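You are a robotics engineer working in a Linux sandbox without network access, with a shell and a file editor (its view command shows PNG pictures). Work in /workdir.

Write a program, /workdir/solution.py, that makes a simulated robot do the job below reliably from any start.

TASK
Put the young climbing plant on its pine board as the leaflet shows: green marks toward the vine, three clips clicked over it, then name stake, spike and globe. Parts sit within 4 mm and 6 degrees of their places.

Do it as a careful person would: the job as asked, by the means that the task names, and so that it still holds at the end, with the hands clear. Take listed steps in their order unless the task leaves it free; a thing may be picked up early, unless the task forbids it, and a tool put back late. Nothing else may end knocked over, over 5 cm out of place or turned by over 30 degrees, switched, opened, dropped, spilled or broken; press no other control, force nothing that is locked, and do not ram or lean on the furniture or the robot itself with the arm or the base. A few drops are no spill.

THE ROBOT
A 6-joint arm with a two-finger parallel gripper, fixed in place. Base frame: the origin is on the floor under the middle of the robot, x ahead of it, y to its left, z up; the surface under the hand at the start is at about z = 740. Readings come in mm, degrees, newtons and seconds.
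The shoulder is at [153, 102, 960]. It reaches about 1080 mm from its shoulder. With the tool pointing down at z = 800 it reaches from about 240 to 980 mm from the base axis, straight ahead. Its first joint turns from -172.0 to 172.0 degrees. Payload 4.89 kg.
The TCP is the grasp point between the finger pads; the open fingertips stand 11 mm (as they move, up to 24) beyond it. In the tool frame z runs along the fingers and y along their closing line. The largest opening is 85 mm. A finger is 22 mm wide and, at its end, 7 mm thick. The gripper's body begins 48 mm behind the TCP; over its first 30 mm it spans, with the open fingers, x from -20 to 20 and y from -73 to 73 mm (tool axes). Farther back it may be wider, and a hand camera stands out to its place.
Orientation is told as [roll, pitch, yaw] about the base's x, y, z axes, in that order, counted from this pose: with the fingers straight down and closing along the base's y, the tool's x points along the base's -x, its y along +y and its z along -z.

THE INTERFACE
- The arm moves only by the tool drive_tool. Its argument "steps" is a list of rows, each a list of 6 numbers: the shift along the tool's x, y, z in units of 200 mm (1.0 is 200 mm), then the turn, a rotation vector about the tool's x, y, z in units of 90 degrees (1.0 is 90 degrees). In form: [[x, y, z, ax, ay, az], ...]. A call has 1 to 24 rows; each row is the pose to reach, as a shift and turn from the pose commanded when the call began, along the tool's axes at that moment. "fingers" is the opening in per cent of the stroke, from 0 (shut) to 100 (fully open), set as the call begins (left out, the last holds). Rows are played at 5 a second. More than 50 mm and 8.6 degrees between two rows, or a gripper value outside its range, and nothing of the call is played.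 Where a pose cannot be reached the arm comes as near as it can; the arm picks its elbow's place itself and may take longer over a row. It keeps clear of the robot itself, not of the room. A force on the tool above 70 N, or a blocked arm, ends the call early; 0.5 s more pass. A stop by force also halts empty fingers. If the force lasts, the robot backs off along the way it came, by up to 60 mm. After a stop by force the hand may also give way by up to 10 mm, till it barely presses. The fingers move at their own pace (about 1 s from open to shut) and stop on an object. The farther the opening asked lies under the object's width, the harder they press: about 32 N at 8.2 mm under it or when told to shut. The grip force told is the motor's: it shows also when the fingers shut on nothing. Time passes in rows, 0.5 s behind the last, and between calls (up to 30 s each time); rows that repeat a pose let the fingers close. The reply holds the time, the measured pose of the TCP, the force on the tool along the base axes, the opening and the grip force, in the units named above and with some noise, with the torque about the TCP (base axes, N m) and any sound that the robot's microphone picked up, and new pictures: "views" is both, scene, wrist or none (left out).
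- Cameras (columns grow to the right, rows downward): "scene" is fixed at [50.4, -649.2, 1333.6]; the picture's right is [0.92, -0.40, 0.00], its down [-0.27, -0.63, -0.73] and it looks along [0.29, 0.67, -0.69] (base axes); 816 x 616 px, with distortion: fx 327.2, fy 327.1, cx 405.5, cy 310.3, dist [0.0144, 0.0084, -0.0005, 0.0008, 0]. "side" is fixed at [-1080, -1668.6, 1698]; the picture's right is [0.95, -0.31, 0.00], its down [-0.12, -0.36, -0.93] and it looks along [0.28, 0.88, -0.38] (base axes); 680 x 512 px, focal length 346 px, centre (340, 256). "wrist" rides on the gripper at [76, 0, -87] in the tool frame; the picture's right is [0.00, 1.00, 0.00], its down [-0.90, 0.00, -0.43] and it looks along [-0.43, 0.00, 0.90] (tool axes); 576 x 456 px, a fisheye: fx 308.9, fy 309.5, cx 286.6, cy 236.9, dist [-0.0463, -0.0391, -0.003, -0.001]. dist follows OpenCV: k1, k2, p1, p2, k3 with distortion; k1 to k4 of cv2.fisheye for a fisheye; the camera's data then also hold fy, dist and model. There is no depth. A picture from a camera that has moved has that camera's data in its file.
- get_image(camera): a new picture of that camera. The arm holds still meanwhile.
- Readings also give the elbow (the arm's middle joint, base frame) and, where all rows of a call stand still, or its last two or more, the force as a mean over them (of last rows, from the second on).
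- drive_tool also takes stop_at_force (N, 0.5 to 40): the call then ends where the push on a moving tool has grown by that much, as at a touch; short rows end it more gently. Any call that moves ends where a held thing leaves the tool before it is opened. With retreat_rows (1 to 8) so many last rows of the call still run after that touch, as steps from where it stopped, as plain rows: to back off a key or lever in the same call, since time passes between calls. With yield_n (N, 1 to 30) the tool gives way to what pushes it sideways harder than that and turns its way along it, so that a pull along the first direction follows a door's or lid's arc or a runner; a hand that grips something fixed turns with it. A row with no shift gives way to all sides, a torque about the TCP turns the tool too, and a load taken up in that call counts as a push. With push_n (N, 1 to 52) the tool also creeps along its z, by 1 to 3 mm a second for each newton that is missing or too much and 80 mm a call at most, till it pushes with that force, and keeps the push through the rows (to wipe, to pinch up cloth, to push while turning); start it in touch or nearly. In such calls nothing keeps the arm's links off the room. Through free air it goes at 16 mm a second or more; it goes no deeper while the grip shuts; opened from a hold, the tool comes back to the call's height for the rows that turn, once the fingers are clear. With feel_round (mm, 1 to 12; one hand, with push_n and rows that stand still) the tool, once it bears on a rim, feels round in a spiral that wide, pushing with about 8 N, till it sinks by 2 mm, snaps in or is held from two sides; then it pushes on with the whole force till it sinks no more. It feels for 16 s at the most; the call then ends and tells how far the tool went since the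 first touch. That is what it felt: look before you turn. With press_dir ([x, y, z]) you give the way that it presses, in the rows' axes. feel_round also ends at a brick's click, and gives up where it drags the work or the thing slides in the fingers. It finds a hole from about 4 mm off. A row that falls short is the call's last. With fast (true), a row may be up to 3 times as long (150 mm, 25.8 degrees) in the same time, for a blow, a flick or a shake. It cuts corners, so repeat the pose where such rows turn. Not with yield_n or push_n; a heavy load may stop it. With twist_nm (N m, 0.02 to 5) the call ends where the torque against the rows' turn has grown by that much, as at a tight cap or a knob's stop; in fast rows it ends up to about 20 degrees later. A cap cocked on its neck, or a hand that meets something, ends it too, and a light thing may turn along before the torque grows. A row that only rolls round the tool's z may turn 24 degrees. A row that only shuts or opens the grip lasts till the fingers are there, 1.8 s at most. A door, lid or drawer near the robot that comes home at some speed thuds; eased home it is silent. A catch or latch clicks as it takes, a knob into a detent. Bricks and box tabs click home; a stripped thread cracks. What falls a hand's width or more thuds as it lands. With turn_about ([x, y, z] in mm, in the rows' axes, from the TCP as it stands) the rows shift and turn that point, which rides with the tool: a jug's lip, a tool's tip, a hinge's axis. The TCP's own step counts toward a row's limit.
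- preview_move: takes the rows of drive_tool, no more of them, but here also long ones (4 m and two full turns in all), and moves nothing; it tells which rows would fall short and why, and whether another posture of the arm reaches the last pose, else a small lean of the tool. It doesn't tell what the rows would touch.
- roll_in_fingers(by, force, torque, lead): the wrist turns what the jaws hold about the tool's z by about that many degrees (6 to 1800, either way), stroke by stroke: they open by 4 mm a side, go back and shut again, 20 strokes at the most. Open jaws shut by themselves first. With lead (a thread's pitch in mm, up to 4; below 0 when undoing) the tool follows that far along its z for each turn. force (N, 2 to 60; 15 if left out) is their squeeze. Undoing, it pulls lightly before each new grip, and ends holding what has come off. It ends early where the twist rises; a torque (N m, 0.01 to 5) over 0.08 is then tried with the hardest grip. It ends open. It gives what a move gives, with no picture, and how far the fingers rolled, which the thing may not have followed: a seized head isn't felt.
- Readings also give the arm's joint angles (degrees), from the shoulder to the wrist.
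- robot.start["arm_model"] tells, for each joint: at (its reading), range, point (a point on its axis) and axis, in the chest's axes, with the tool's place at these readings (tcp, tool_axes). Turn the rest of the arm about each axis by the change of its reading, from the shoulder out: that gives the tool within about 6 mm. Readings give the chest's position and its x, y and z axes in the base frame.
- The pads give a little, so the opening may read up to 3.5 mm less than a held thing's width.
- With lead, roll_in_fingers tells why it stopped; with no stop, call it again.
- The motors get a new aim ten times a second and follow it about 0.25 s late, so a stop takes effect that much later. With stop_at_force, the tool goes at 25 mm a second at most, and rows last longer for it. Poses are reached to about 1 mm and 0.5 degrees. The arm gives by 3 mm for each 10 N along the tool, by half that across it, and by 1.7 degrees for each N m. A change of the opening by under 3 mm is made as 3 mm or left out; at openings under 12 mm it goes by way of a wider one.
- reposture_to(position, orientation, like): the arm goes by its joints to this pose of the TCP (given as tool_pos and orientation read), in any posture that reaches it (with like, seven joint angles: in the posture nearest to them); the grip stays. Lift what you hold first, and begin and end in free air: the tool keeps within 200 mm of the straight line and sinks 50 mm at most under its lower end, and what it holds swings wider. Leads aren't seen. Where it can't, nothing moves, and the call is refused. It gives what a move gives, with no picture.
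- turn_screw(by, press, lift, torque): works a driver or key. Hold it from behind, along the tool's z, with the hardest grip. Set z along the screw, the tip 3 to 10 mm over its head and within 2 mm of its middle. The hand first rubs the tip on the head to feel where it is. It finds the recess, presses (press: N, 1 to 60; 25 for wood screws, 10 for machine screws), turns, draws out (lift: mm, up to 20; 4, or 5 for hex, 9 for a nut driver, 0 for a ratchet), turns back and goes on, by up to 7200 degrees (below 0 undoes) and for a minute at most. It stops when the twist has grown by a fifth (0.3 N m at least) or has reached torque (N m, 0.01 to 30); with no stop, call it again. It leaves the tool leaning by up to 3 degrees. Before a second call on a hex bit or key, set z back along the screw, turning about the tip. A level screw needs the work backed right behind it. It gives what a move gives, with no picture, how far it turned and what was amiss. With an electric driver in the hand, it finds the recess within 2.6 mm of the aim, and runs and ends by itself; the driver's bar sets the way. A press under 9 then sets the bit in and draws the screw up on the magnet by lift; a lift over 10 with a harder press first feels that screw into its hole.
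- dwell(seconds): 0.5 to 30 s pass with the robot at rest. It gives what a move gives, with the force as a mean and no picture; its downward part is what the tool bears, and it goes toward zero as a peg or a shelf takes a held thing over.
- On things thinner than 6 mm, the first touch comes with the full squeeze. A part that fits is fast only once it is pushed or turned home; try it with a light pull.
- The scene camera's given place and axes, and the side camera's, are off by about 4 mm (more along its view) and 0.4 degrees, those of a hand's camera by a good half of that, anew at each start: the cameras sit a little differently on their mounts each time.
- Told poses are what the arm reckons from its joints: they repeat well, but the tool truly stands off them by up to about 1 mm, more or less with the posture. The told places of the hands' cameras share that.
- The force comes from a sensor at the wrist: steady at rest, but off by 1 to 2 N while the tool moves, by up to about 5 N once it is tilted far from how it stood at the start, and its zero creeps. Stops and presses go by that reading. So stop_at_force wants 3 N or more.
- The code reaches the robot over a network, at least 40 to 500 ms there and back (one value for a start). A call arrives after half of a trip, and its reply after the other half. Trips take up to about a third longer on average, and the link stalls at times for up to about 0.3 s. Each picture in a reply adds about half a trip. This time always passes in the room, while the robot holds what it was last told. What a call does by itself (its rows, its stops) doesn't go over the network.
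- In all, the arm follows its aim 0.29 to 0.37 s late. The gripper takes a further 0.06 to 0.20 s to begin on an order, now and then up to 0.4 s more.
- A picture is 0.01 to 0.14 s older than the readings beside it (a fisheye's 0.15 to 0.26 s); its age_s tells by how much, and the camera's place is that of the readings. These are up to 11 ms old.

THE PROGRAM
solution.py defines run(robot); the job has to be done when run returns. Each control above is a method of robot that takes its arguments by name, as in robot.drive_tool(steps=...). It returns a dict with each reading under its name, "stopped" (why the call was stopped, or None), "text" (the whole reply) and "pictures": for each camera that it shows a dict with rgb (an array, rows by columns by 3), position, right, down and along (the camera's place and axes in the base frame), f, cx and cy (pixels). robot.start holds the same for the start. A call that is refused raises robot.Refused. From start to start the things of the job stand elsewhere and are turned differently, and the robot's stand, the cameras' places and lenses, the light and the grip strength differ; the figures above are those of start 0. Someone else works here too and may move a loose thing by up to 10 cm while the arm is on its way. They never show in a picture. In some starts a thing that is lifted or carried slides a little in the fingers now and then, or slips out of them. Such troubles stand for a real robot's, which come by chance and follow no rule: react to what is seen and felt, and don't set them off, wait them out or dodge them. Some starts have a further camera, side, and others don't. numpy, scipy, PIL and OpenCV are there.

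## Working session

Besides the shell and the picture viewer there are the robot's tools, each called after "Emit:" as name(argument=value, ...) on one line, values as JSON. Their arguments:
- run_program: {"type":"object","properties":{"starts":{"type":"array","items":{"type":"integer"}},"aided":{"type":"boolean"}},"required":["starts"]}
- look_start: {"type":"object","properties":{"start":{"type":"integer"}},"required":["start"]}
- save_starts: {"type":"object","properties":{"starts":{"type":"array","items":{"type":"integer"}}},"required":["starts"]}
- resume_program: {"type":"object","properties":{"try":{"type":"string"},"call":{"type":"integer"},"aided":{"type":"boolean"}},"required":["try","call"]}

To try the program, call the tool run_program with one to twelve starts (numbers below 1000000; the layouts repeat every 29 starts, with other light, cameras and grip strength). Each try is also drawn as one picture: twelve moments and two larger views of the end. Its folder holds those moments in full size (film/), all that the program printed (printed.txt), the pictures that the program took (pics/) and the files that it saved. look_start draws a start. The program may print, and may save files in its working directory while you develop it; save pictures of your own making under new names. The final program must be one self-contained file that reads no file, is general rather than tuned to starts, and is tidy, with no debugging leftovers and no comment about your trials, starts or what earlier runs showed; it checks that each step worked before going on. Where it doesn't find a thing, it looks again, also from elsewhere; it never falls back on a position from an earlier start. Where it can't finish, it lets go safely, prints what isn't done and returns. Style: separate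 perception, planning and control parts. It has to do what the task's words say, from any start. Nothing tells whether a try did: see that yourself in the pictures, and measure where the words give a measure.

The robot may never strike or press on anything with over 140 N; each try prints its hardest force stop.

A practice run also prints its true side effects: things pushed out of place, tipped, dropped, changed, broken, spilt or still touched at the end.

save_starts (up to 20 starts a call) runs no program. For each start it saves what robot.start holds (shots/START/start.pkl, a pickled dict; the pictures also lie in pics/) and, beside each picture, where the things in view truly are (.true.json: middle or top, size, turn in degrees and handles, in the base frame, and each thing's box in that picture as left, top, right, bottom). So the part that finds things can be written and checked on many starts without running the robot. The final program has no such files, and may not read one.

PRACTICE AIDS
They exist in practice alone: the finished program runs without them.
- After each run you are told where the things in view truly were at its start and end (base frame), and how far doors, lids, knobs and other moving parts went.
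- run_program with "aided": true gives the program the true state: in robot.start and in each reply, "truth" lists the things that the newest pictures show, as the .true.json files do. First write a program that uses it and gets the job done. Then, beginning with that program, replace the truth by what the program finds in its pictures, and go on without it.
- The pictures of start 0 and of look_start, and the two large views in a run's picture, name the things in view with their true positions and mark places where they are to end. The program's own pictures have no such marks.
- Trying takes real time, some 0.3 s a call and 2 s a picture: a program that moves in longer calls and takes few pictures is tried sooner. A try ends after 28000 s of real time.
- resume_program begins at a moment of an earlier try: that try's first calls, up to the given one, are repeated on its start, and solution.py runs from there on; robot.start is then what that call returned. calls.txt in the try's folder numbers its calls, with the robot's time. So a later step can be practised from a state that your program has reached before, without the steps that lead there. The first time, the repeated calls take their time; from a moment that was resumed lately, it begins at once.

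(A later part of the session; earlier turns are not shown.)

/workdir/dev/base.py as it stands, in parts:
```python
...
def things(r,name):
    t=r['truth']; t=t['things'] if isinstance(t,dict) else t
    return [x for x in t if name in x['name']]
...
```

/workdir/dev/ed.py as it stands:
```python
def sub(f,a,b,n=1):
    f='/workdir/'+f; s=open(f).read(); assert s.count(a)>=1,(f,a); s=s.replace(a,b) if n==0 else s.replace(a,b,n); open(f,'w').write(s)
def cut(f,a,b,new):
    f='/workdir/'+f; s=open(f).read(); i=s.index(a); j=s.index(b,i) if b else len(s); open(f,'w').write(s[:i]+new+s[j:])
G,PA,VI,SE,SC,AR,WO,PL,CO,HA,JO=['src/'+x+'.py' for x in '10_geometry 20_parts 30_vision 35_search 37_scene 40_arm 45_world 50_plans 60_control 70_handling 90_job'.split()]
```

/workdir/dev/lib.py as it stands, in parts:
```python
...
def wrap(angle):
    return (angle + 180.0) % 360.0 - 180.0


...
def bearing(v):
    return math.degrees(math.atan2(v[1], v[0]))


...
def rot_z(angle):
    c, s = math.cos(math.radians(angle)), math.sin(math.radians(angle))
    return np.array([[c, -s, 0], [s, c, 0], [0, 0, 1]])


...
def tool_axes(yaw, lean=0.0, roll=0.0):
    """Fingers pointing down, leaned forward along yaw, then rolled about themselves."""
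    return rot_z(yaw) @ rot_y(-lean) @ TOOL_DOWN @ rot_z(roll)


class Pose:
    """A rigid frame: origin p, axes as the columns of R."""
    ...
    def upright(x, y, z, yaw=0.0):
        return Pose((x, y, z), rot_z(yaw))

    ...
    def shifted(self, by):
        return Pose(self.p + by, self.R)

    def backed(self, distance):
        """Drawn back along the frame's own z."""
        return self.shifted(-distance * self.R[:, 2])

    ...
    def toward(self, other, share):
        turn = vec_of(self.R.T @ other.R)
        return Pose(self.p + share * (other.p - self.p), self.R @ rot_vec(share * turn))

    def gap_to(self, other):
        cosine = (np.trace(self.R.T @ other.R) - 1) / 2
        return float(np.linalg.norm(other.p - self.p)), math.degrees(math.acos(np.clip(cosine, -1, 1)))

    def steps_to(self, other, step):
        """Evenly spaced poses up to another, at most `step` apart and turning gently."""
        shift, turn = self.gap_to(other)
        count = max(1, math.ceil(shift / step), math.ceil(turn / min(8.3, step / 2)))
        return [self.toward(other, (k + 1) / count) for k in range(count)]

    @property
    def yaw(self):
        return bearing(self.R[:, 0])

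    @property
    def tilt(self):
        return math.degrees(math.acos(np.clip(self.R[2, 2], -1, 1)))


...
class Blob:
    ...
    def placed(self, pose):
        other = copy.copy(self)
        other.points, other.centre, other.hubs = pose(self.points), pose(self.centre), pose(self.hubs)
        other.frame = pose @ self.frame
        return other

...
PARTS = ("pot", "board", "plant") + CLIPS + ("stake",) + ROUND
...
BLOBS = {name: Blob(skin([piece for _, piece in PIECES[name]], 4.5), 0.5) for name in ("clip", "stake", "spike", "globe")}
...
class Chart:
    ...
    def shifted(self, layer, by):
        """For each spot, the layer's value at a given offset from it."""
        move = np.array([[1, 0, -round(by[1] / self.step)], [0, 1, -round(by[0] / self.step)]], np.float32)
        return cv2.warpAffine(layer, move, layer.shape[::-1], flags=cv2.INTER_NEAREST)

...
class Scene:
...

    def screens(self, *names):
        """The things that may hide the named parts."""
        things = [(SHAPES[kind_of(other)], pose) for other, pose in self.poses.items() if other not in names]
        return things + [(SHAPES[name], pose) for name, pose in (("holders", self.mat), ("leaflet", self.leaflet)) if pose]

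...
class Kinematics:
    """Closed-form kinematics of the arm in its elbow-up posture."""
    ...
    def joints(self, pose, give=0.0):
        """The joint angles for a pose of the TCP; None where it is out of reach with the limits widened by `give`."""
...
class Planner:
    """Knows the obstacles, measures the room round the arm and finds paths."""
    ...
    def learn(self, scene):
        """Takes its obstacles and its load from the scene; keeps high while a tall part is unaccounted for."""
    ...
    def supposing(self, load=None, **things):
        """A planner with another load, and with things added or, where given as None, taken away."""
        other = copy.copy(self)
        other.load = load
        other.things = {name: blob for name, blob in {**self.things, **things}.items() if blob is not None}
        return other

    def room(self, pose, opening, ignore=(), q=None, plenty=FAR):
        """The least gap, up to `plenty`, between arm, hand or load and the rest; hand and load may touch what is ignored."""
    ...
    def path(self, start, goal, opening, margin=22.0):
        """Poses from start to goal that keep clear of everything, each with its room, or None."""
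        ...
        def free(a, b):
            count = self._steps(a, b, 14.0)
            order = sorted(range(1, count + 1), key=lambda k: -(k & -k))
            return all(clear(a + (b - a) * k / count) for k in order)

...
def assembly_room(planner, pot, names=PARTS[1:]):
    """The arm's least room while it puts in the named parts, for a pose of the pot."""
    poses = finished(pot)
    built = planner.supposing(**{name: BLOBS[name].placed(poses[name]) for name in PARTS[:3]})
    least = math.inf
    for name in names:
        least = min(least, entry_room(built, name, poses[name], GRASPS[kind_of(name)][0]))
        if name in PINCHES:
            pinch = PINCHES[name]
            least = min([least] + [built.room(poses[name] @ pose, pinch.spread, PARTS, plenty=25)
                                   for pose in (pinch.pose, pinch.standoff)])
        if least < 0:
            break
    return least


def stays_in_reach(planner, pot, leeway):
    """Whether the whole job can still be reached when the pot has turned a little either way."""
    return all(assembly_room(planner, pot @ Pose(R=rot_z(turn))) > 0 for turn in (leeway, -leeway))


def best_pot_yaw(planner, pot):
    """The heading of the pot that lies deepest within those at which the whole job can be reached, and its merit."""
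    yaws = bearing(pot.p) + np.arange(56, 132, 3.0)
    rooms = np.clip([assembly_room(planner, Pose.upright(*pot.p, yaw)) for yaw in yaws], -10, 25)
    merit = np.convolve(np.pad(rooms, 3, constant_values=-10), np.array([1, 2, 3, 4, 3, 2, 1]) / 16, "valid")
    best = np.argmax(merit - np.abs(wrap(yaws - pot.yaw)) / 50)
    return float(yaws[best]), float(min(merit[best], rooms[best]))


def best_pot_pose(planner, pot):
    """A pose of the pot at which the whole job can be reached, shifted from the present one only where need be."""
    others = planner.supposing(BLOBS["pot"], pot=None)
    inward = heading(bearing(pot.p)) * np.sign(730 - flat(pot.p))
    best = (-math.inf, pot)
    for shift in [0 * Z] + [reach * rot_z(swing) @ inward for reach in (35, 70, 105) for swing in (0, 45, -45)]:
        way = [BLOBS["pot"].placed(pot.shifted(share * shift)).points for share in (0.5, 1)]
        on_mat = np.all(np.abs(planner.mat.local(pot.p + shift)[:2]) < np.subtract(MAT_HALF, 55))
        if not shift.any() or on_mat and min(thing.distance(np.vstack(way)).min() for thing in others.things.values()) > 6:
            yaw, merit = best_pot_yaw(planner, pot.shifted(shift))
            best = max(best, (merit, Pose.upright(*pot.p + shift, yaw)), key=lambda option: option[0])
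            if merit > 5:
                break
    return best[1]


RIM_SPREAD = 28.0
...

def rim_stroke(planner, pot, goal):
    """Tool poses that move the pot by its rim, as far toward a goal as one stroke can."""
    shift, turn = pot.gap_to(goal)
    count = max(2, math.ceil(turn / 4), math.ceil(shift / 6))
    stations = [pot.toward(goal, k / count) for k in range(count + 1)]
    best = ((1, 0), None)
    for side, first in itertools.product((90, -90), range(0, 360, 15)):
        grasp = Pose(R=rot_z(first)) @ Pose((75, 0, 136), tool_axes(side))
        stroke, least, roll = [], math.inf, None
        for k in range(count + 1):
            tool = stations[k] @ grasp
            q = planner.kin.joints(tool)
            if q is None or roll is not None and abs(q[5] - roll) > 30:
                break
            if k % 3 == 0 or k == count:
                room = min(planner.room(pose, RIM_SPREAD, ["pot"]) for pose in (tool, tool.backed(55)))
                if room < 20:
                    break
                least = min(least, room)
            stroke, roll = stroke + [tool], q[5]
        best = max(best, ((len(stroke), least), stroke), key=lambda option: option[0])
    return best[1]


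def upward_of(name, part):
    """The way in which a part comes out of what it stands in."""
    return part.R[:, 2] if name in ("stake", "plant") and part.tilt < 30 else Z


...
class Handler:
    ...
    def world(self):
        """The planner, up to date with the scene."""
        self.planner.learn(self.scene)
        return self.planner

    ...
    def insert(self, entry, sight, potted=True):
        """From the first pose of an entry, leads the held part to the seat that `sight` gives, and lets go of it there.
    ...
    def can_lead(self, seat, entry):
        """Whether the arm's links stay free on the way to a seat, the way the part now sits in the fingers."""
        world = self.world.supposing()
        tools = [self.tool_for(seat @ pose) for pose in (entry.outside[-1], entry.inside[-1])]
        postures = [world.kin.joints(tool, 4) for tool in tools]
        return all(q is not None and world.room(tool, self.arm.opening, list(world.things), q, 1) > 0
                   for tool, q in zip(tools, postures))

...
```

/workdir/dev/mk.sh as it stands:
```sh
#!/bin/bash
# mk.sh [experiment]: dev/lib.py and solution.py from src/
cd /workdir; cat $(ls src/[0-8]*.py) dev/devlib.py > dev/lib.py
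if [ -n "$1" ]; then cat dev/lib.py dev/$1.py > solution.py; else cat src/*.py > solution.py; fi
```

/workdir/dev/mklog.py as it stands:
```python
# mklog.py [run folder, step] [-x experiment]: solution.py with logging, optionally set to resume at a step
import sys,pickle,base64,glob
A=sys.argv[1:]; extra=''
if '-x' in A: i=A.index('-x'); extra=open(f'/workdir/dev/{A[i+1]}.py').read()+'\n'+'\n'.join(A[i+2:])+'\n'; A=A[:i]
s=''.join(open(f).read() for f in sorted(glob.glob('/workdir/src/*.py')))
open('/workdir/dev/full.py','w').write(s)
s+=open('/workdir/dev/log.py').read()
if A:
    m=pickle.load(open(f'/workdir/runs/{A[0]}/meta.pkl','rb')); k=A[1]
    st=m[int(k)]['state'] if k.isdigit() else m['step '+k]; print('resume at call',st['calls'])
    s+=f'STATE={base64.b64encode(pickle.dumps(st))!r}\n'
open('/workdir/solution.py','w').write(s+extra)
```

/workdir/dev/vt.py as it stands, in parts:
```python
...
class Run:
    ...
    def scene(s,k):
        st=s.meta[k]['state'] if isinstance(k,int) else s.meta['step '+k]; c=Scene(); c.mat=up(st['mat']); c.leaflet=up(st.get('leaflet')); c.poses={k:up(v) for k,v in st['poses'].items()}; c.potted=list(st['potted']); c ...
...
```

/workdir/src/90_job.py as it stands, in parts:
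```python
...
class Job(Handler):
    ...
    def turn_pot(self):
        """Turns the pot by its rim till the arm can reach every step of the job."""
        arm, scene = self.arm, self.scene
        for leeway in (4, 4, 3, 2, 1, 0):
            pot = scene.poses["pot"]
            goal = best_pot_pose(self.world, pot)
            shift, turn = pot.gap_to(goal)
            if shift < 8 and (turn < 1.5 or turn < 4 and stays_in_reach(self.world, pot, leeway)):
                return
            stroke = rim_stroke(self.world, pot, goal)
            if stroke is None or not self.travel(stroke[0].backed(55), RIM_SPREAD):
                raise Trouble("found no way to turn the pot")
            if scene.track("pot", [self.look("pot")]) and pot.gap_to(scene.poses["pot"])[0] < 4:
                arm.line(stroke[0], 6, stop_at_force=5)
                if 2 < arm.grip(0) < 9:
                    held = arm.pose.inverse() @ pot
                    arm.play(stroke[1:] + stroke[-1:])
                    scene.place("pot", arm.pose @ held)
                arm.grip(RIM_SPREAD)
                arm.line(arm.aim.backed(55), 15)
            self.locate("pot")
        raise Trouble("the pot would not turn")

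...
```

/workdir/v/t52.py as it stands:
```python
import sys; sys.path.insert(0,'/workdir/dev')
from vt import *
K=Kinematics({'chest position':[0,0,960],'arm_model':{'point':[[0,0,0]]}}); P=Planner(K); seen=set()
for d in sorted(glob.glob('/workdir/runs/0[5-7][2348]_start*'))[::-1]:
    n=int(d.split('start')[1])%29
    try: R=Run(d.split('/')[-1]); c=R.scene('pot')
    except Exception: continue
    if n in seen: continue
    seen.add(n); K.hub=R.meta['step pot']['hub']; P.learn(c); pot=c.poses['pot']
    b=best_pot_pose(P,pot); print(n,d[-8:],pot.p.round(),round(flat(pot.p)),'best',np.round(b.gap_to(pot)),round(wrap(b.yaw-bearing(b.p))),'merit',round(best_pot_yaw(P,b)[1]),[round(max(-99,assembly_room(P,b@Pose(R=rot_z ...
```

```bash
cd /workdir; cat > /tmp/e.py <<'E'
from ed import *
sub(PL,'            if merit > 5:\n','            if merit > (5 if shift.any() else 8):\n')
E
cd dev; PYTHONPATH=. python3 /tmp/e.py; cd ..; bash dev/mk.sh; python3 v/t52.py | sort -n | awk '$1==12||$1==14||$1==22'; python3 dev/mklog.py 078_start113 239 -x none "ORDER=['clip 2','clip 3']"
```

```text
12 _start12 [ 599. -198.  748.] 631 best [35. 39.] 92 merit 20 [14, 20, 25, 25, -99]
14 start101 [ 575. -260.  749.] 631 best [35. 67.] 92 merit 21 [15, 21, 25, 25, -99]
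22 start109 [ 599. -106.  749.] 608 best [35. 46.] 86 merit 10 [0, 6, 12, 19, -99]
resume at call 239
```

Emit:
resume_program(try="078_start113", call=239, aided=true)

```text
start 113: the program ran to its end; ended at 541 s after 17 calls; force stops 0; side effects: none; picture: runs/080_start113/film.png
truly, at the start (base frame, mm): filled nursery pot middle [583.0, -202.0, 811.0], turned 138.0 degrees; notched pine board middle [415.0, 42.0, 767.0], turned 2.0 degrees; young climbing plant middle [561.0, 87.0, 918.0], turned -88.0 degrees; white name stake middle [452.0, -517.0, 797.0], turned -88.0 degrees; clay watering spike middle [572.0, -396.0, 788.0], turned 4.0 degrees; blue watering globe middle [527.0, -568.0, 797.0], turned 133.0 degrees; green vine clip middle [446.0, -422.0, 756.0], turned -81.0 degrees; green vine clip middle [490.0, -368.0, 756.0], turned 27.0 degrees; green vine clip middle [407.0, -547.0, 756.0], turned -168.0 degrees
truly, at the end (base frame, mm): filled nursery pot middle [577.0, -184.0, 811.0], turned -37.0 degrees; notched pine board middle [595.0, -161.0, 979.0], turned -37.0 degrees; young climbing plant middle [572.0, -191.0, 980.0], turned -42.0 degrees; white name stake middle [451.0, -517.0, 797.0], turned -88.0 degrees; clay watering spike middle [572.0, -396.0, 788.0], turned 4.0 degrees; blue watering globe middle [528.0, -568.0, 797.0], turned 133.0 degrees; green vine clip middle [587.0, -172.0, 994.0], turned -36.0 degrees; green vine clip middle [588.0, -171.0, 924.0], turned -37.0 degrees; green vine clip middle [407.0, -546.0, 756.0], turned -168.0 degrees
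y0.4 t0/0 look_closely<locate
[247 521s] track pot ok 0.87/185 e[0.8 0.1 1. ] y0.4 t0/0 look_closely<locate
clip 2: found no way to turn the pot
[249 525s] track pot ok 0.86/168 e[0.8 0.4 1. ] y0.4 t0/0 look_closely<locate
[251 529s] track pot ok 0.86/186 e[0.8 0.1 1.1] y0.3 t0/0 look_closely<locate
clip 2: found no way to turn the pot
[253 533s] track pot ok 0.88/163 e[0.7 0.3 0.9] y0.3 t0/0 look_closely<locate
[255 536s] track pot ok 0.85/185 e[0.7 0.1 1.1] y0.4 t0/0 look_closely<locate
clip 2: found no way to turn the pot
Not done: clip 2, clip 3, stake, spike, globe
[256 541s] END cpu 11
```

```bash
cd /workdir; grep -n "def tool_axes" -A8 src/10*; grep -n "pot" src/20_parts.py | head -20; cat > v/t53.py <<'E'
import sys; sys.path.insert(0,'/workdir/dev')
from vt import *
R=Run('078_start113'); c=R.scene(239); K=Kinematics({'chest position':R.meta[239]['state']['hub'],'arm_model':{'point':[[0,0,0]]}}); P=Planner(K); P.learn(c)
pot=c.poses['pot']; b=best_pot_pose(P,pot); print(b.gap_to(pot),assembly_room(P,b))
for lean in (0,25,-25,40,-40,55,-55):
    out=[]
    for side,first in itertools.product((90,-90),range(0,360,15)):
        tipz=112+11*abs(math.sin(math.radians(lean)))
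        g=Pose(R=rot_z(first))@Pose((75,0,tipz),tool_axes(side,lean)).backed(24)
        r=min(P.room(p,RIM_SPREAD,['pot']) for s in (pot,b) for p in (s@g,(s@g).backed(55)))
        r2=min(P.room(p,RIM_SPREAD,['pot']) for s in (pot,b) for p in (s@g,(s@g).shifted(30*Z)))
        if max(r,r2)>3: out.append((side,first,round(max(r,-99)),round(max(r2,-99))))
    print(lean,out)
E
python3 v/t53.py
```

```text
64:def tool_axes(yaw, lean=0.0, roll=0.0):
65-    """Fingers pointing down, leaned forward along yaw, then rolled about themselves."""
66-    return rot_z(yaw) @ rot_y(-lean) @ TOOL_DOWN @ rot_z(roll)
67-
68-
69-class Pose:
70-    """A rigid frame: origin p, axes as the columns of R."""
71-
72-    def __init__(self, p=(0, 0, 0), R=None):
25:PARTS = ("pot", "board", "plant") + CLIPS + ("stake",) + ROUND
49:    return "board" if name in CLIPS else "spike" if name == "globe" else "pot"
53:    """Where a part belongs, given the pot and what is in it so far."""
54:    pot = poses["pot"]
58:        seat = Pose(poses["spike"](GLOBE_IN_SPIKE.p) if name == "globe" else pot(SPIKE_IN_POT.p), pot.R)
60:    return pot @ {"board": BOARD_IN_POT, "plant": PLANT_IN_POT, "stake": STAKE_IN_POT}[name]
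109:def pot_walls():
142:    "pot": coloured("hole", HOLES) + [("soil", disc(0, 0, 73.5, SOIL))] + coloured("wall", pot_walls()),
157:BLOBS["pot"] = (Blob(turned(np.linspace((60, 0), (72, SOIL), 12), 44), 1.0)
(0.0, 9.068816503897857) -1.286127661349994
0 [(90, 165, 5, 5), (90, 180, 5, 5), (90, 195, 5, 4), (-90, 195, 5, 4)]
25 [(90, 180, 3, 6), (90, 195, 6, 6), (90, 210, 6, 6), (90, 225, 8, 8), (90, 240, 5, 5), (-90, 120, 10, 5), (-90, 135, 8, 8), (-90, 150, 6, 6)]
-25 [(90, 150, 6, 6), (90, 165, 6, 6), (-90, 195, 6, 6), (-90, 210, 6, 6), (-90, 225, 8, 8)]
40 [(90, 180, 5, 5), (90, 195, 5, 5), (90, 210, 5, 5), (90, 225, 7, 7), (90, 240, 11, 11), (90, 255, 15, -2), (-90, 105, 13, 0), (-90, 120, 10, 10), (-90, 135, 7, 7)]
-40 [(90, 120, 10, 10), (90, 135, 7, 7), (90, 150, 5, 5), (90, 165, 5, 0), (-90, 195, 5, 5), (-90, 210, 5, 5), (-90, 225, 7, 7), (-90, 240, 11, 11), (-90, 255, 14, -2)]
55 [(90, 195, 4, 4), (90, 210, 5, 5), (90, 225, 7, 7), (90, 240, 11, 11), (90, 255, 15, 1), (-90, 105, 14, 0), (-90, 120, 10, 10), (-90, 135, 6, 6)]
-55 [(90, 105, 14, 0), (90, 120, 10, 10), (90, 135, 6, 6), (90, 150, 5, 5), (90, 165, 4, 0), (-90, 195, 4, 4), (-90, 210, 5, 5), (-90, 225, 7, 7), (-90, 240, 11, 11), (-90, 255, 15, 1)]
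```

```bash
cd /workdir; cat > /tmp/e.py <<'E'
from ed import *
cut(PL,'def rim_stroke(','def upward_of','''def rim_strokes(planner, pot, goal, potted, lean, wanted):
    """Tool poses that move the pot by its rim toward a goal for as long as they have the wanted room, with their least."""
    shift, turn = pot.gap_to(goal)
    count = max(2, math.ceil(turn / 4), math.ceil(shift / 6))
    stations = [pot.toward(goal, k / count) for k in range(count + 1)]
    tips = 112 + 11 * abs(math.sin(math.radians(lean)))
    for side, first in itertools.product((90, -90), range(0, 360, 15)):
        grasp = Pose(R=rot_z(first)) @ Pose((75, 0, tips), tool_axes(side, lean)).backed(24)
        stroke, least, roll = [], math.inf, None
        for k in range(count + 1):
            tool = stations[k] @ grasp
            q = planner.kin.joints(tool)
            if q is None or roll is not None and abs(q[5] - roll) > 30:
                break
            if k % 3 == 0 or k == count:
                carried = ["pot", *potted] if k else ["pot"]
                room = min(planner.room(pose, RIM_SPREAD, carried) for pose in (tool, tool.backed(55)))
                if room < wanted:
                    break
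                least = min(least, room)
            stroke, roll = stroke + [tool], q[5]
        if len(stroke) > 1:
            yield stroke, least


def rim_stroke(planner, pot, goal, potted):
    """The longest stroke toward a goal, with the hand upright or else leaning out from under the leaves; None if none."""
    for leans, wanted in (((0,), 20), ((40, -40), 6)):
        strokes = [stroke for lean in leans for stroke in rim_strokes(planner, pot, goal, potted, lean, wanted)]
        if strokes:
            return max(strokes, key=lambda option: (len(option[0]), option[1]))[0]
    return None


''')
sub(PL,'def best_pot_pose(planner, pot):','def best_pot_pose(planner, pot, potted):')
sub(PL,'others = planner.supposing(BLOBS["pot"], pot=None)\n','planner = planner.supposing(**dict.fromkeys(potted))\n    others = [thing for name, thing in planner.things.items() if name != "pot"]\n')
sub(PL,'for thing in others.things.values()) > 6','for thing in others) > 6')
sub(JO,'best_pot_pose(self.world, pot)','best_pot_pose(self.world, pot, scene.potted)')
sub(JO,'rim_stroke(self.world, pot, goal)','rim_stroke(self.world, pot, goal, scene.potted)')
E
cd dev; PYTHONPATH=. python3 /tmp/e.py; cd ..; sed -i 's/best_pot_pose(P,pot)/best_pot_pose(P,pot,c.potted)/' v/t5[123].py; bash dev/mk.sh; python3 v/t53.py | head -1;  python3 dev/mklog.py 078_start113 239 -x none "ORDER=['clip 2','clip 3']"
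```

```text
(35.00000000000001, 15.06881553861353) 13.17683492072753
resume at call 239
```

Emit:
resume_program(try="078_start113", call=239, aided=true)

```text
start 113: the program ran to its end; ended at 848 s after 163 calls; force stops 0; side effects: none; picture: runs/081_start113/film.png
truly, at the start (base frame, mm): filled nursery pot middle [583.0, -202.0, 811.0], turned 138.0 degrees; notched pine board middle [415.0, 42.0, 767.0], turned 2.0 degrees; young climbing plant middle [561.0, 87.0, 918.0], turned -88.0 degrees; white name stake middle [452.0, -517.0, 797.0], turned -88.0 degrees; clay watering spike middle [572.0, -396.0, 788.0], turned 4.0 degrees; blue watering globe middle [527.0, -568.0, 797.0], turned 133.0 degrees; green vine clip middle [446.0, -422.0, 756.0], turned -81.0 degrees; green vine clip middle [490.0, -368.0, 756.0], turned 27.0 degrees; green vine clip middle [407.0, -547.0, 756.0], turned -168.0 degrees
truly, at the end (base frame, mm): filled nursery pot middle [615.0, -244.0, 811.0], turned -14.0 degrees; notched pine board middle [622.0, -215.0, 979.0], turned -13.0 degrees; young climbing plant middle [612.0, -252.0, 980.0], turned -18.0 degrees; white name stake middle [451.0, -517.0, 797.0], turned -88.0 degrees; clay watering spike middle [572.0, -396.0, 788.0], turned 4.0 degrees; blue watering globe middle [527.0, -568.0, 797.0], turned 133.0 degrees; green vine clip middle [619.0, -228.0, 994.0], turned -13.0 degrees; green vine clip middle [619.0, -228.0, 924.0], turned -13.0 degrees; green vine clip middle [619.0, -228.0, 1064.0], turned -13.0 degrees
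truly, parts that move: mailer right front ear turns from 90 (shut) to 0 (open) degrees: -0 at the start, -0 to -0 on the way, -0 at the end; mailer right inner wall turns from 90 (shut) to 0 (open) degrees: 0 at the start, 0 to 0 on the way, 0 at the end; mailer right outer wall turns from 90 (shut) to 0 (open) degrees: -0 at the start, -0 to -0 on the way, -0 at the end
eat<click
[392 818s] track clip 3 ok 0.94/117 e[ 2.  -1.8 -0.4] y0.4 t89/90 click<fit_clip
[396 825s]  move line<squeeze<click F [ 0.1 -1.1 -2.1] w 64.0 g 0.0 p [620.6, -222.5, 1067.6] 
[397 827s]  move grip<squeeze<click F [ 0.1 -1.  -1.5] w 52.8 g 3.9 p [620.6, -222.4, 1067.7] 
[398 833s]  move grip<squeeze<click F [ 0.5 -0.8  1. ] w 52.4 g 11.3 p [621.0, -222.6, 1067.8] 
[399 840s]  move grip<squeeze<click F [1.4 0.1 0.9] w 51.2 g 18.9 p [620.8, -222.5, 1068.7]  heard: snap
[400 841s]  move grip<squeeze<click F [-0.2 -1.  -1.6] w 64.0 g 0.0 p [620.7, -222.4, 1067.5] 
[402 848s] END cpu 35
```

```bash
cd /workdir; cut -c1-190 runs/081_start113/printed.txt | grep -v "move line<insert" | head -60
```

```text
[239 0s] ===== clip 2 cpu 4
clip 2: found no way to squeeze clip 2
[241 510s] track pot ok 0.85/180 e[0.8 0.9 0.7] y0.4 t0/0 look_closely<locate
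[243 513s] track pot ok 0.85/188 e[0.8 0.2 1. ] y0.4 t0/0 look_closely<locate
[244 518s]  move grip<travel<turn_pot F [ 0.6  0.7 -1.1] w 28.0 g 0.1 p [510.9, -218.6, 936.5] 
[246 520s] track pot ok 0.9/176 e[1.3 0.1 1.2] y0.4 t0/0 turn_pot<recover
[247 523s]  move line<turn_pot<recover F [-0.2  0.9 -0.4] w 28.0 g 0.1 p [611.4, -252.7, 887.0] 
[248 525s]  move grip<turn_pot<recover F [0.5 2.3 0. ] w 4.4 g 28.0 p [611.6, -252.2, 887.0] 
[250 530s]  move grip<turn_pot<recover F [-0.1  0.8 -1.1] w 28.0 g 0.1 p [661.0, -251.1, 887.3] 
[253 534s] track pot ok 0.81/190 e[-0.1  1.3  0.9] y-0.0 t0/0 look_closely<locate
[255 537s] track pot ok 0.88/187 e[0.1 0.7 1.2] y-0.2 t0/0 look_closely<locate
[256 541s]  move grip<travel<turn_pot F [ 1.1  1.3 -0.4] w 28.4 g 0.0 p [557.2, -259.2, 936.7] 
[258 543s] track pot ok 0.88/174 e[0.3 1.  1.2] y-0.3 t0/0 turn_pot<recover
[259 546s]  move line<turn_pot<recover F [0.6 1.  0. ] w 28.4 g 0.0 p [662.6, -251.5, 886.7] 
[260 548s]  move grip<turn_pot<recover F [0.3 3.4 0.5] w 4.4 g 28.3 p [662.9, -250.7, 886.8] 
[262 552s]  move grip<turn_pot<recover F [ 0.9  1.3 -0.7] w 28.0 g 0.0 p [654.8, -259.2, 886.9] 
[265 556s] track pot ok 0.81/187 e[0.5 1.4 0.7] y0.3 t0/0 look_closely<locate
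[267 560s] track pot ok 0.86/188 e[0.7 0.7 1. ] y0.1 t0/0 look_closely<locate
[268 565s]  move grip<travel<turn_pot F [ 0.8  0.6 -0.8] w 27.6 g 0.0 p [549.9, -264.6, 936.8] 
[270 566s] track pot ok 0.89/171 e[1.2 0.9 1.4] y0.1 t0/0 turn_pot<recover
[271 570s]  move line<turn_pot<recover F [-0.1  0.9 -0.3] w 27.6 g 0.1 p [655.4, -260.0, 886.9] 
[272 572s]  move grip<turn_pot<recover F [0.9 3.1 0.6] w 4.4 g 28.4 p [655.6, -259.1, 887.1] 
[273 574s]  move turn_pot<recover F [-3.6  2.1 -0.4] w 4.4 g 28.3 p [687.3, -272.4, 886.9] 
[274 576s]  move grip<turn_pot<recover F [-0.9  1.4 -0.6] w 28.0 g 0.0 p [687.5, -272.6, 886.9] 
[277 580s] track pot ok 0.82/189 e[-0.5  1.1  0.9] y0.8 t0/0 look_closely<locate
[279 584s] track pot ok 0.86/187 e[-0.2  0.6  1.1] y0.4 t0/0 look_closely<locate
[280 588s]  move grip<travel<turn_pot F [ 0.3  0.7 -0.4] w 27.6 g 0.1 p [584.0, -286.8, 936.5] 
[284 600s] track pot ok 0.83/155 e[-0.3  1.3  0.9] y0.5 t0/0 turn_pot<recover
[285 604s]  move line<turn_pot<recover F [0.2 0.9 0.2] w 27.6 g 0.1 p [688.6, -272.2, 886.8] 
[286 606s]  move grip<turn_pot<recover F [1.3 3.3 0.7] w 4.4 g 28.6 p [688.9, -271.5, 886.9] 
[287 607s]  move turn_pot<recover F [ 1.7 -0.5 -0.5] w 4.4 g 28.2 p [681.9, -279.7, 886.9] 
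[288 609s]  move grip<turn_pot<recover F [ 0.2  1.5 -0.4] w 28.0 g 0.0 p [681.9, -279.7, 886.9] 
[292 621s] track spike ok 1.0/35 e[0.3 0.2 0.1] y0.0 t0/0 follow<look_at
[292 621s] track pot ok 0.81/188 e[-0.3  0.9  0.8] y0.3 t0/0 look_closely<locate
[294 625s] track pot ok 0.87/187 e[0.  0.3 1.1] y0.0 t0/0 look_closely<locate
[295 629s]  move grip<travel<turn_pot F [0.3 1.  0.1] w 27.6 g 0.1 p [577.6, -291.7, 936.6] 
[297 630s] track pot ok 0.93/176 e[0.4 0.5 1.3] y-0.0 t0/0 turn_pot<recover
[298 634s]  move line<turn_pot<recover F [ 0.   0.7 -0.1] w 27.6 g 0.1 p [682.5, -279.7, 886.5] 
[299 636s]  move grip<turn_pot<recover F [1.7 3.7 0.7] w 4.4 g 28.8 p [683.1, -279.0, 886.8] 
[300 637s]  move turn_pot<recover F [ 2.1 -0.5 -0.6] w 4.4 g 28.0 p [676.7, -286.9, 886.7] 
[301 639s]  move grip<turn_pot<recover F [ 0.5  1.5 -0.8] w 28.0 g 0.0 p [676.7, -286.8, 886.7] 
[304 644s] track pot ok 0.79/190 e[-0.6  1.1  0.9] y-0.1 t0/0 look_closely<locate
[306 647s] track pot ok 0.87/186 e[-0.3  0.2  1.2] y-0.5 t0/0 look_closely<locate
[307 651s]  move grip<travel<turn_pot F [ 0.8  1.3 -0.2] w 28.0 g 0.1 p [571.7, -297.1, 936.7] 
[309 652s] track pot ok 0.89/174 e[-0.1  0.4  1.3] y-0.5 t0/0 turn_pot<recover
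[310 656s]  move line<turn_pot<recover F [0.2 1.1 0.1] w 28.0 g 0.0 p [677.0, -287.6, 887.5] 
[311 658s]  move grip<turn_pot<recover F [ 1.3  3.1 -0.3] w 4.8 g 28.5 p [677.6, -287.1, 886.4] 
[313 662s]  move grip<turn_pot<recover F [ 0.5  1.3 -0.4] w 28.0 g 0.1 p [671.5, -293.5, 887.0] 
[316 666s] track pot ok 0.85/184 e[-0.3  0.5  0.8] y0.2 t0/0 look_closely<locate
[318 670s] track pot ok 0.87/188 e[-0.  -0.2  1.1] y-0.1 t0/0 look_closely<locate
clip 2: the pot would not turn
[320 673s] track pot ok 0.89/159 e[-0.3  0.1  1. ] y-0.0 t0/0 look_closely<locate
[322 676s] track pot ok 0.88/186 e[-0.1 -0.3  1.2] y-0.0 t0/0 look_closely<locate
[323 678s]  move grip<travel<click F [ 0.7  1.2 -0.6] w 64.0 g 0.0 p [567.4, -302.0, 936.7] 
[326 689s] track pot ok 0.91/113 e[ 1.2 -0.1  2.2] y-0.1 t0/0 sight_seat<click
[326 689s] track board ok 0.93/129 e[ 1.1 -0.8  1.6] y-0.7 t90/90 sight_seat<click
[326 689s] track clip 2 ok 0.97/142 e[ 1.9 -1.8  0.7] y-0.4 t90/90 click<fit_clip
[330 695s]  move line<squeeze<click F [-0.4 -1.  -3. ] w 64.0 g 0.2 p [614.8, -222.3, 995.2] 
[331 697s]  move grip<squeeze<click F [-0.6 -1.5 -2. ] w 52.8 g 6.1 p [614.8, -222.2, 995.4] 
[332 704s]  move grip<squeeze<click F [-0.5 -1.2 -3.1] w 52.4 g 14.5 p [614.7, -222.4, 995.5] 
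```

```bash
cd /workdir; cat > v/t54.py <<'E'
import sys; sys.path.insert(0,'/workdir/dev')
from vt import *
R=Run('081_start113'); K=Kinematics({'chest position':R.meta[246]['state']['hub'],'arm_model':{'point':[[0,0,0]]}}); P=Planner(K)
for k in (246,258,270,284,297,309,320):
    c=R.scene(k); P.learn(c); pot=c.poses['pot']; b=best_pot_pose(P,pot,c.potted); Q=P.supposing(**dict.fromkeys(c.potted))
    print(k,pot.p,round(pot.yaw,1),'->',b.p,round(b.yaw,1),[round(max(-99,assembly_room(Q,Pose.upright(*pot.p,bearing(pot.p)+y)))) for y in range(74,120,3)],round(pot.yaw-bearing(pot.p)),stays_in_reach(P,pot,4))
E
python3 v/t54.py
```

```text
246 [ 577.76 -183.81  749.52] 53.4 -> [ 611.11 -194.42  749.52] 68.4 [-9, -5, -1, 3, -99, -99, -99, -99, -99, -99, -99, -99, -99, -99, -99, -99] 71 False
258 [ 605.13 -201.26  749.66] 75.8 -> [ 605.13 -201.26  749.66] 67.6 [-4, 0, 4, 8, 13, 18, 23, -99, -99, -99, -99, -99, -99, -99, -99, -99] 94 False
270 [ 599.7  -208.3   749.52] 74.1 -> [ 632.76 -219.79  749.52] 72.8 [-4, -1, 3, 8, 13, 18, -99, -99, -99, -99, -99, -99, -99, -99, -99, -99] 93 False
284 [ 627.78 -226.4   749.57] 79.4 -> [ 627.78 -226.4   749.57] 72.2 [1, 4, 8, 13, 17, 22, 25, 25, 25, -99, -99, -99, -99, -99, -99, -99] 99 False
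297 [ 623.04 -232.68  749.61] 78.0 -> [ 623.04 -232.68  749.61] 71.5 [0, 4, 8, 13, 17, 22, 25, 25, 25, -99, -99, -99, -99, -99, -99, -99] 99 False
309 [ 618.73 -238.83  749.65] 76.5 -> [ 618.73 -238.83  749.65] 70.9 [0, 4, 8, 12, 17, 22, 25, 25, 25, -99, -99, -99, -99, -99, -99, -99] 98 False
320 [ 614.98 -244.2   749.59] 75.9 -> [ 614.98 -244.2   749.59] 70.3 [0, 4, 8, 12, 17, 22, 25, 25, 25, -99, -99, -99, -99, -99, -99, -99] 98 False
```

```bash
cd /workdir; for d in runs/063_* runs/078_*; do echo -n "$(grep -c 'move line<turn_pot' $d/printed.txt) "; done; echo; grep -l "would not turn" runs/*/printed.txt; cat > /tmp/e.py <<'E'
from ed import *
cut(PL,'def stays_in_reach','def best_pot_yaw','''def stays_in_reach(planner, pot, leeway):
    """Whether the whole job can be reached with room to spare, and still when the pot has turned a little either way."""
    needs = ((0, 2 * leeway), (leeway, 0), (-leeway, 0))
    return all(assembly_room(planner, pot @ Pose(R=rot_z(turn))) > room for turn, room in needs)


''')
sub(JO,'''        for leeway in (4, 4, 3, 2, 1, 0):
            pot = scene.poses["pot"]
            goal = best_pot_pose(self.world, pot, scene.potted)
            shift, turn = pot.gap_to(goal)
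            if shift < 8 and (turn < 1.5 or turn < 4 and stays_in_reach(self.world, pot, leeway)):
                return
''','''        for leeway in (8, 7, 5, 3, 2, 1, 0):
            pot = scene.poses["pot"]
            goal = best_pot_pose(self.world, pot, scene.potted)
            shift, turn = pot.gap_to(goal)
            if shift < 8 and turn < 1.5 or stays_in_reach(self.world.supposing(**dict.fromkeys(scene.potted)), pot, leeway):
                return
''')
E
cd dev; PYTHONPATH=. python3 /tmp/e.py; cd ..; bash dev/mk.sh; python3 - <<'E'
import sys; sys.path.insert(0,'/workdir/dev')
from vt import *
K=Kinematics({'chest position':[0,0,960],'arm_model':{'point':[[0,0,0]]}}); P=Planner(K)
for d in sorted(glob.glob('/workdir/runs/078_start*')):
    R=Run(d.split('/')[-1]); out=[]
    for k in R.keys:
        if R.meta[k]['where'].startswith('turn_pot'):
            c=R.scene(k); K.hub=R.meta[k]['state']['hub']; P.learn(c); pot=c.poses['pot']; b=best_pot_pose(P,pot,[]); out.append((round(wrap(b.yaw-pot.yaw)),stays_in_reach(P,pot,7)))
    c=R.scene('clearing'); P.learn(c); pot=c.poses['pot']; b=best_pot_pose(P,pot,[]); out.append((round(wrap(b.yaw-pot.yaw)),stays_in_reach(P,pot,7)))
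    print(d[-3:],out)
E
```

```text
1 1 1 1 1 1 1 1 1 4 1 1 1 2 1 1 1 1 1 1 1 1 1 1 
runs/081_start113/printed.txt
112 [(17, False), (6, True)]
113 [(-158, False), (3, False), (2, False)]
114 [(132, False), (4, True)]
115 [(-4, False), (-2, False)]
116 [(62, False), (4, False)]
117 [(-28, False), (-4, False)]
118 [(160, False), (3, True)]
119 [(46, False), (7, True)]
120 [(-136, False), (-1, True)]
121 [(54, False), (9, True)]
122 [(65, False), (3, True)]
123 [(11, True), (7, True)]
```

```bash
cd /workdir; cat > /tmp/e.py <<'E'
from ed import *
sub(JO,'(8, 7, 5, 3, 2, 1, 0)','(8, 4, 4, 3, 2, 1, 0)')
sub(JO,'''            if shift < 8 and turn < 1.5 or stays_in_reach(self.world.supposing(**dict.fromkeys(scene.potted)), pot, leeway):
''','''            if shift < 8 and turn < 1.5 or stays_in_reach(self.world, pot, leeway):
''')
sub(PL,'''    built = planner.supposing(**{name: BLOBS[name].placed(poses[name]) for name in PARTS[:3]})
''','''    built = planner.supposing(**{name: BLOBS[name].placed(poses[name]) for name in PARTS[:3]})
''')
E
cd dev; PYTHONPATH=. python3 /tmp/e.py; cd ..; bash dev/mk.sh; python3 dev/mklog.py 078_start119 142 -x none "ORDER=['clip 1']"
```

```text
resume at call 142
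```

Emit:
resume_program(try="078_start119", call=170, aided=true)

```text
start 119: the program ran to its end; ended at 538 s after 109 calls; force stops 0; side effects: none; picture: runs/082_start119/film.png
truly, at the start (base frame, mm): filled nursery pot middle [750.0, -71.0, 811.0], turned -47.0 degrees; notched pine board middle [494.0, -23.0, 767.0], turned 43.0 degrees; young climbing plant middle [575.0, 107.0, 918.0], turned -47.0 degrees; white name stake middle [889.0, -421.0, 797.0], turned -47.0 degrees; clay watering spike middle [724.0, -247.0, 788.0], turned -77.0 degrees; blue watering globe middle [1012.0, -259.0, 797.0], turned -60.0 degrees; green vine clip middle [834.0, -290.0, 756.0], turned 177.0 degrees; green vine clip middle [826.0, -434.0, 756.0], turned 152.0 degrees; green vine clip middle [857.0, -125.0, 756.0], turned 171.0 degrees; staking kit board middle [717.0, -102.0, 761.0], turned -47.0 degrees
truly, at the end (base frame, mm): filled nursery pot middle [755.0, -50.0, 811.0], turned -6.0 degrees; notched pine board middle [759.0, -21.0, 979.0], turned -6.0 degrees; young climbing plant middle [754.0, -59.0, 980.0], turned -6.0 degrees; white name stake middle [887.0, -422.0, 797.0], turned -47.0 degrees; clay watering spike middle [724.0, -247.0, 788.0], turned -77.0 degrees; blue watering globe middle [1012.0, -259.0, 797.0], turned -60.0 degrees; green vine clip middle [850.0, -294.0, 756.0], turned -49.0 degrees; green vine clip middle [826.0, -434.0, 756.0], turned 152.0 degrees; green vine clip middle [757.0, -34.0, 924.0], turned -6.0 degrees
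1] y-0.3 t89/89 sight_seat<click
[242 518s] track clip 1 ok 0.81/92 e[ 0.3 -0.8 -0.8] y1.2 t88/89 click<fit_clip
[246 526s]  move line<squeeze<click F [2.7 4.6 0.8] w 62.7 g 0.1 p [751.5, -23.3, 929.4] 
[247 528s]  move grip<squeeze<click F [2.9 5.2 1. ] w 51.7 g 8.5 p [751.4, -23.1, 929.6] 
[248 530s]  move grip<squeeze<click F [3.  6.6 3.7] w 50.5 g 16.6 p [750.8, -22.6, 930.6]  heard: snap
[249 532s]  move grip<squeeze<click F [2.  4.5 0.4] w 61.9 g 0.1 p [751.0, -23.3, 929.2] 
[251 538s]  move rise<stand_clear F [ 0.2 -0.3  0.4] w 61.9 g 0.0 p [618.5, 21.1, 1260.3] 
[251 538s] END cpu 13
```

```bash
cd /workdir; cut -c1-170 runs/082_start119/printed.txt | grep -v "move line<insert.* $" | head -70
```

```text
[142 0s] ===== clip 1 cpu 4
clip 1: the arm was held up
[145 359s] weigh clip 1  e[ 0.3  3.8 -4.5] y0.2 t79/89 d [ 0.   0.  -7.2  0.  11.7  0. ] insert<seat
[145 359s] track pot ok 0.89/172 e[0.9 0.5 0.1] y0.5 t0/0 sight_seat<insert
[145 359s] track board ok 0.94/34 e[-0.1  0.7 -0.9] y0.6 t90/90 sight_seat<insert
[149 364s] weigh clip 1 0/0 e[ 0.9  5.  -3.5] y-0.2 t90/100 d [ 0.   0.  -7.4  0.  12.   0. ] insert<seat
[149 364s] track pot ok 0.88/176 e[0.9 0.7 0.3] y0.5 t0/0 sight_seat<insert
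[149 364s] track board ok 0.88/39 e[-0.1  2.4 -0.4] y0.5 t90/90 sight_seat<insert
[161 380s] weigh clip 1 0/0 e[ 1.1  5.2 -3.9] y-0.1 t90/100 d [ 0.   0.  -7.4  0.  12.   0. ] is_home<insert
[161 380s] track pot ok 0.69/171 e[ 1.4  3.1 -0.8] y0.6 t0/1 sight_seat<is_home
[161 380s] track board ok 0.91/35 e[ 0.1  1.1 -0.5] y0.6 t89/88 sight_seat<is_home
[171 394s] weigh clip 1 0/0 e[ 0.3  5.1 -3.8] y-0.4 t90/100 d [ 0.   0.  -7.4  0.  12.   0. ] insert<seat
[171 394s] track pot ok 0.91/171 e[ 0.4  2.4 -0.1] y0.4 t0/0 sight_seat<insert
[171 394s] track board ok 0.81/42 e[ 0.1  1.3 -0.7] y0.3 t89/89 sight_seat<insert
[183 410s] weigh clip 1 0/0 e[ 0.2  4.2 -3.2] y-0.4 t89/100 d [ 0.   0.  -7.4  0.  12.   0. ] is_home<insert
[183 410s] track pot ok 0.85/179 e[ 0.6  0.4 -0.4] y0.7 t0/0 sight_seat<is_home
[183 410s] track board ok 0.9/35 e[ 0.3  1.4 -0.2] y0.6 t89/89 sight_seat<is_home
[194 431s]  move travel<put_down<set_aside F [3.4 1.9 0.7] w 12.2 g 44.7 p [630.5, -172.4, 835.6] 
[195 431s] weigh clip 1 0/0 e[ 3.6 -1.  -4.1] y0.1 t78/89 d [ 0.   0.  -7.4  0.  12.   0. ] put_down<set_aside
[199 438s]  move line<put_down<set_aside F [1.9 2.  0.7] w 12.2 g 44.9 p [631.0, -172.2, 786.6] 
[200 440s]  move grip<release<put_down F [2.  1.9 1. ] w 25.5 g 0.1 p [631.0, -172.2, 786.7] 
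clip 1: the clip 1 does not go in
[202 448s]  move travel<look_at<look_closely F [ 0.5 -3.4  1.3] w 85.1 g 0.1 p [780.7, -126.2, 932.1] 
[204 449s] track pot ok 0.88/174 e[ 0.4  0.3 -0.1] y0.7 t0/0 look_closely<locate
[206 452s] track pot ok 0.86/185 e[ 0.8 -0.3  0.2] y0.7 t0/0 look_closely<locate
[208 458s] track clip 1 ok 0.98/107 e[-1.5 -0.7  0.4] y0.5 t88/90 look_closely<locate
[208 458s] PICK clip 1 0 tilt 0 room 20
[209 461s]  move grip<travel<pick F [ 0.6 -0.1  1.9] w 25.8 g 0.0 p [659.0, -179.7, 880.9] 
[211 465s] track clip 1 ok 0.97/146 e[-1.2 -0.5 -0.8] y0.2 t90/90 pick<pick
[215 472s]  move line<pick<pick F [1.6 1.3 0.1] w 25.8 g 0.1 p [624.7, -172.0, 775.0] 
[216 474s]  move grip<pick<pick F [1.6 1.6 0.6] w 12.2 g 44.8 p [625.4, -171.1, 774.9] 
[218 476s] weigh clip 1 0/0 e[-0.3 -0.3 -0.4] y0.1 t90/90 d [ 0.   0.  -0.3  0.   0.   0. ] pick<pick
[219 482s]  move travel<seat<fit_clip F [ 2.  -2.6  0.9] w 12.2 g 44.8 p [745.9, -119.6, 946.3] 
[220 482s] weigh clip 1 0/0 e[-0.4 -0.3 -0.1] y0.4 t88/89 d [ 0.   0.  -0.7  0.   0.6  0. ] insert<seat
[220 482s] track pot ok 0.89/167 e[0.8 0.1 0.3] y0.8 t0/0 sight_seat<insert
[220 482s] track board ok 0.88/38 e[ 0.1  0.4 -0.6] y0.8 t89/89 sight_seat<insert
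[224 486s] weigh clip 1 0/0 e[-0.5 -0.3 -0.7] y-0.1 t89/89 d [ 0.   0.  -0.5  0.   0.3  0. ] insert<seat
[224 486s] track pot ok 0.87/191 e[0.7 0.3 0.4] y0.8 t0/0 sight_seat<insert
[224 486s] track board ok 0.94/32 e[ 0.3  1.  -0.7] y0.8 t89/89 sight_seat<insert
[236 502s] weigh clip 1 0/0 e[ 0.5 -0.8 -0.1] y-0.3 t89/89 d [ 0.   0.  -0.5  0.   0.3  0. ] is_home<insert
[236 502s] track pot ok 0.92/182 e[ 0.7 -0.2 -0.2] y0.2 t0/0 sight_seat<is_home
[236 502s] track board ok 0.84/29 e[ 0.8 -0.2  0.2] y0.2 t89/89 sight_seat<is_home
[237 505s]  move grip<release<insert F [ 1.1 -4.   0.8] w 27.0 g 0.0 p [754.4, -61.2, 943.7] 
[239 507s] track pot ok 0.88/174 e[0.7 0.2 0.3] y0.3 t0/0 sits<seat
[239 507s] track board ok 0.82/67 e[ 0.3  1.9 -0.5] y0.4 t89/89 sits<seat
[239 507s] track clip 1 ok 0.96/85 e[ 0.7  1.3 -1. ] y-0.2 t89/89 sits<seat
[239 507s] SITS clip 1 True [1.7 0.6]
[241 518s]  move travel<click<fit_clip F [2.7 4.7 0.6] w 62.7 g 0.1 p [700.3, 24.5, 973.4] 
[242 518s] track pot ok 0.81/175 e[ 0.3 -1.1  0.4] y0.4 t0/0 sight_seat<click
[242 518s] track board ok 0.87/80 e[-0.6 -1.2 -0.1] y-0.3 t89/89 sight_seat<click
[242 518s] track clip 1 ok 0.81/92 e[ 0.3 -0.8 -0.8] y1.2 t88/89 click<fit_clip
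[246 526s]  move line<squeeze<click F [2.7 4.6 0.8] w 62.7 g 0.1 p [751.5, -23.3, 929.4] 
[247 528s]  move grip<squeeze<click F [2.9 5.2 1. ] w 51.7 g 8.5 p [751.4, -23.1, 929.6] 
[248 530s]  move grip<squeeze<click F [3.  6.6 3.7] w 50.5 g 16.6 p [750.8, -22.6, 930.6]  heard: snap
[249 532s]  move grip<squeeze<click F [2.  4.5 0.4] w 61.9 g 0.1 p [751.0, -23.3, 929.2] 
[251 538s]  move rise<stand_clear F [ 0.2 -0.3  0.4] w 61.9 g 0.0 p [618.5, 21.1, 1260.3] 
[251 538s] END cpu 13
                                                                                                                                                                          
```

```bash
cd /workdir; cat > /tmp/e.py <<'E'
from ed import *
sub(SC,'''    def screens(self, *names):''','''    @property
    def sagging(self):
        """Whether the held clip has drooped too far to be led into a notch."""
        return self.by_tab and self.level_hold.gap_to(self.hold)[1] > 7

    def screens(self, *names):''')
sub(HA,'''        """Whether the arm's links stay free on the way to a seat, the way the part now sits in the fingers."""
        world = self.world.supposing()
''','''        """Whether the part still sits in the fingers so that it can be led to a seat, with the arm's links free."""
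        if self.scene.sagging:
            return False
        world = self.world.supposing()
''')
E
cd dev; PYTHONPATH=. python3 /tmp/e.py; cd ..; bash dev/mk.sh; python3 dev/mklog.py
```

```text
(no output)
```

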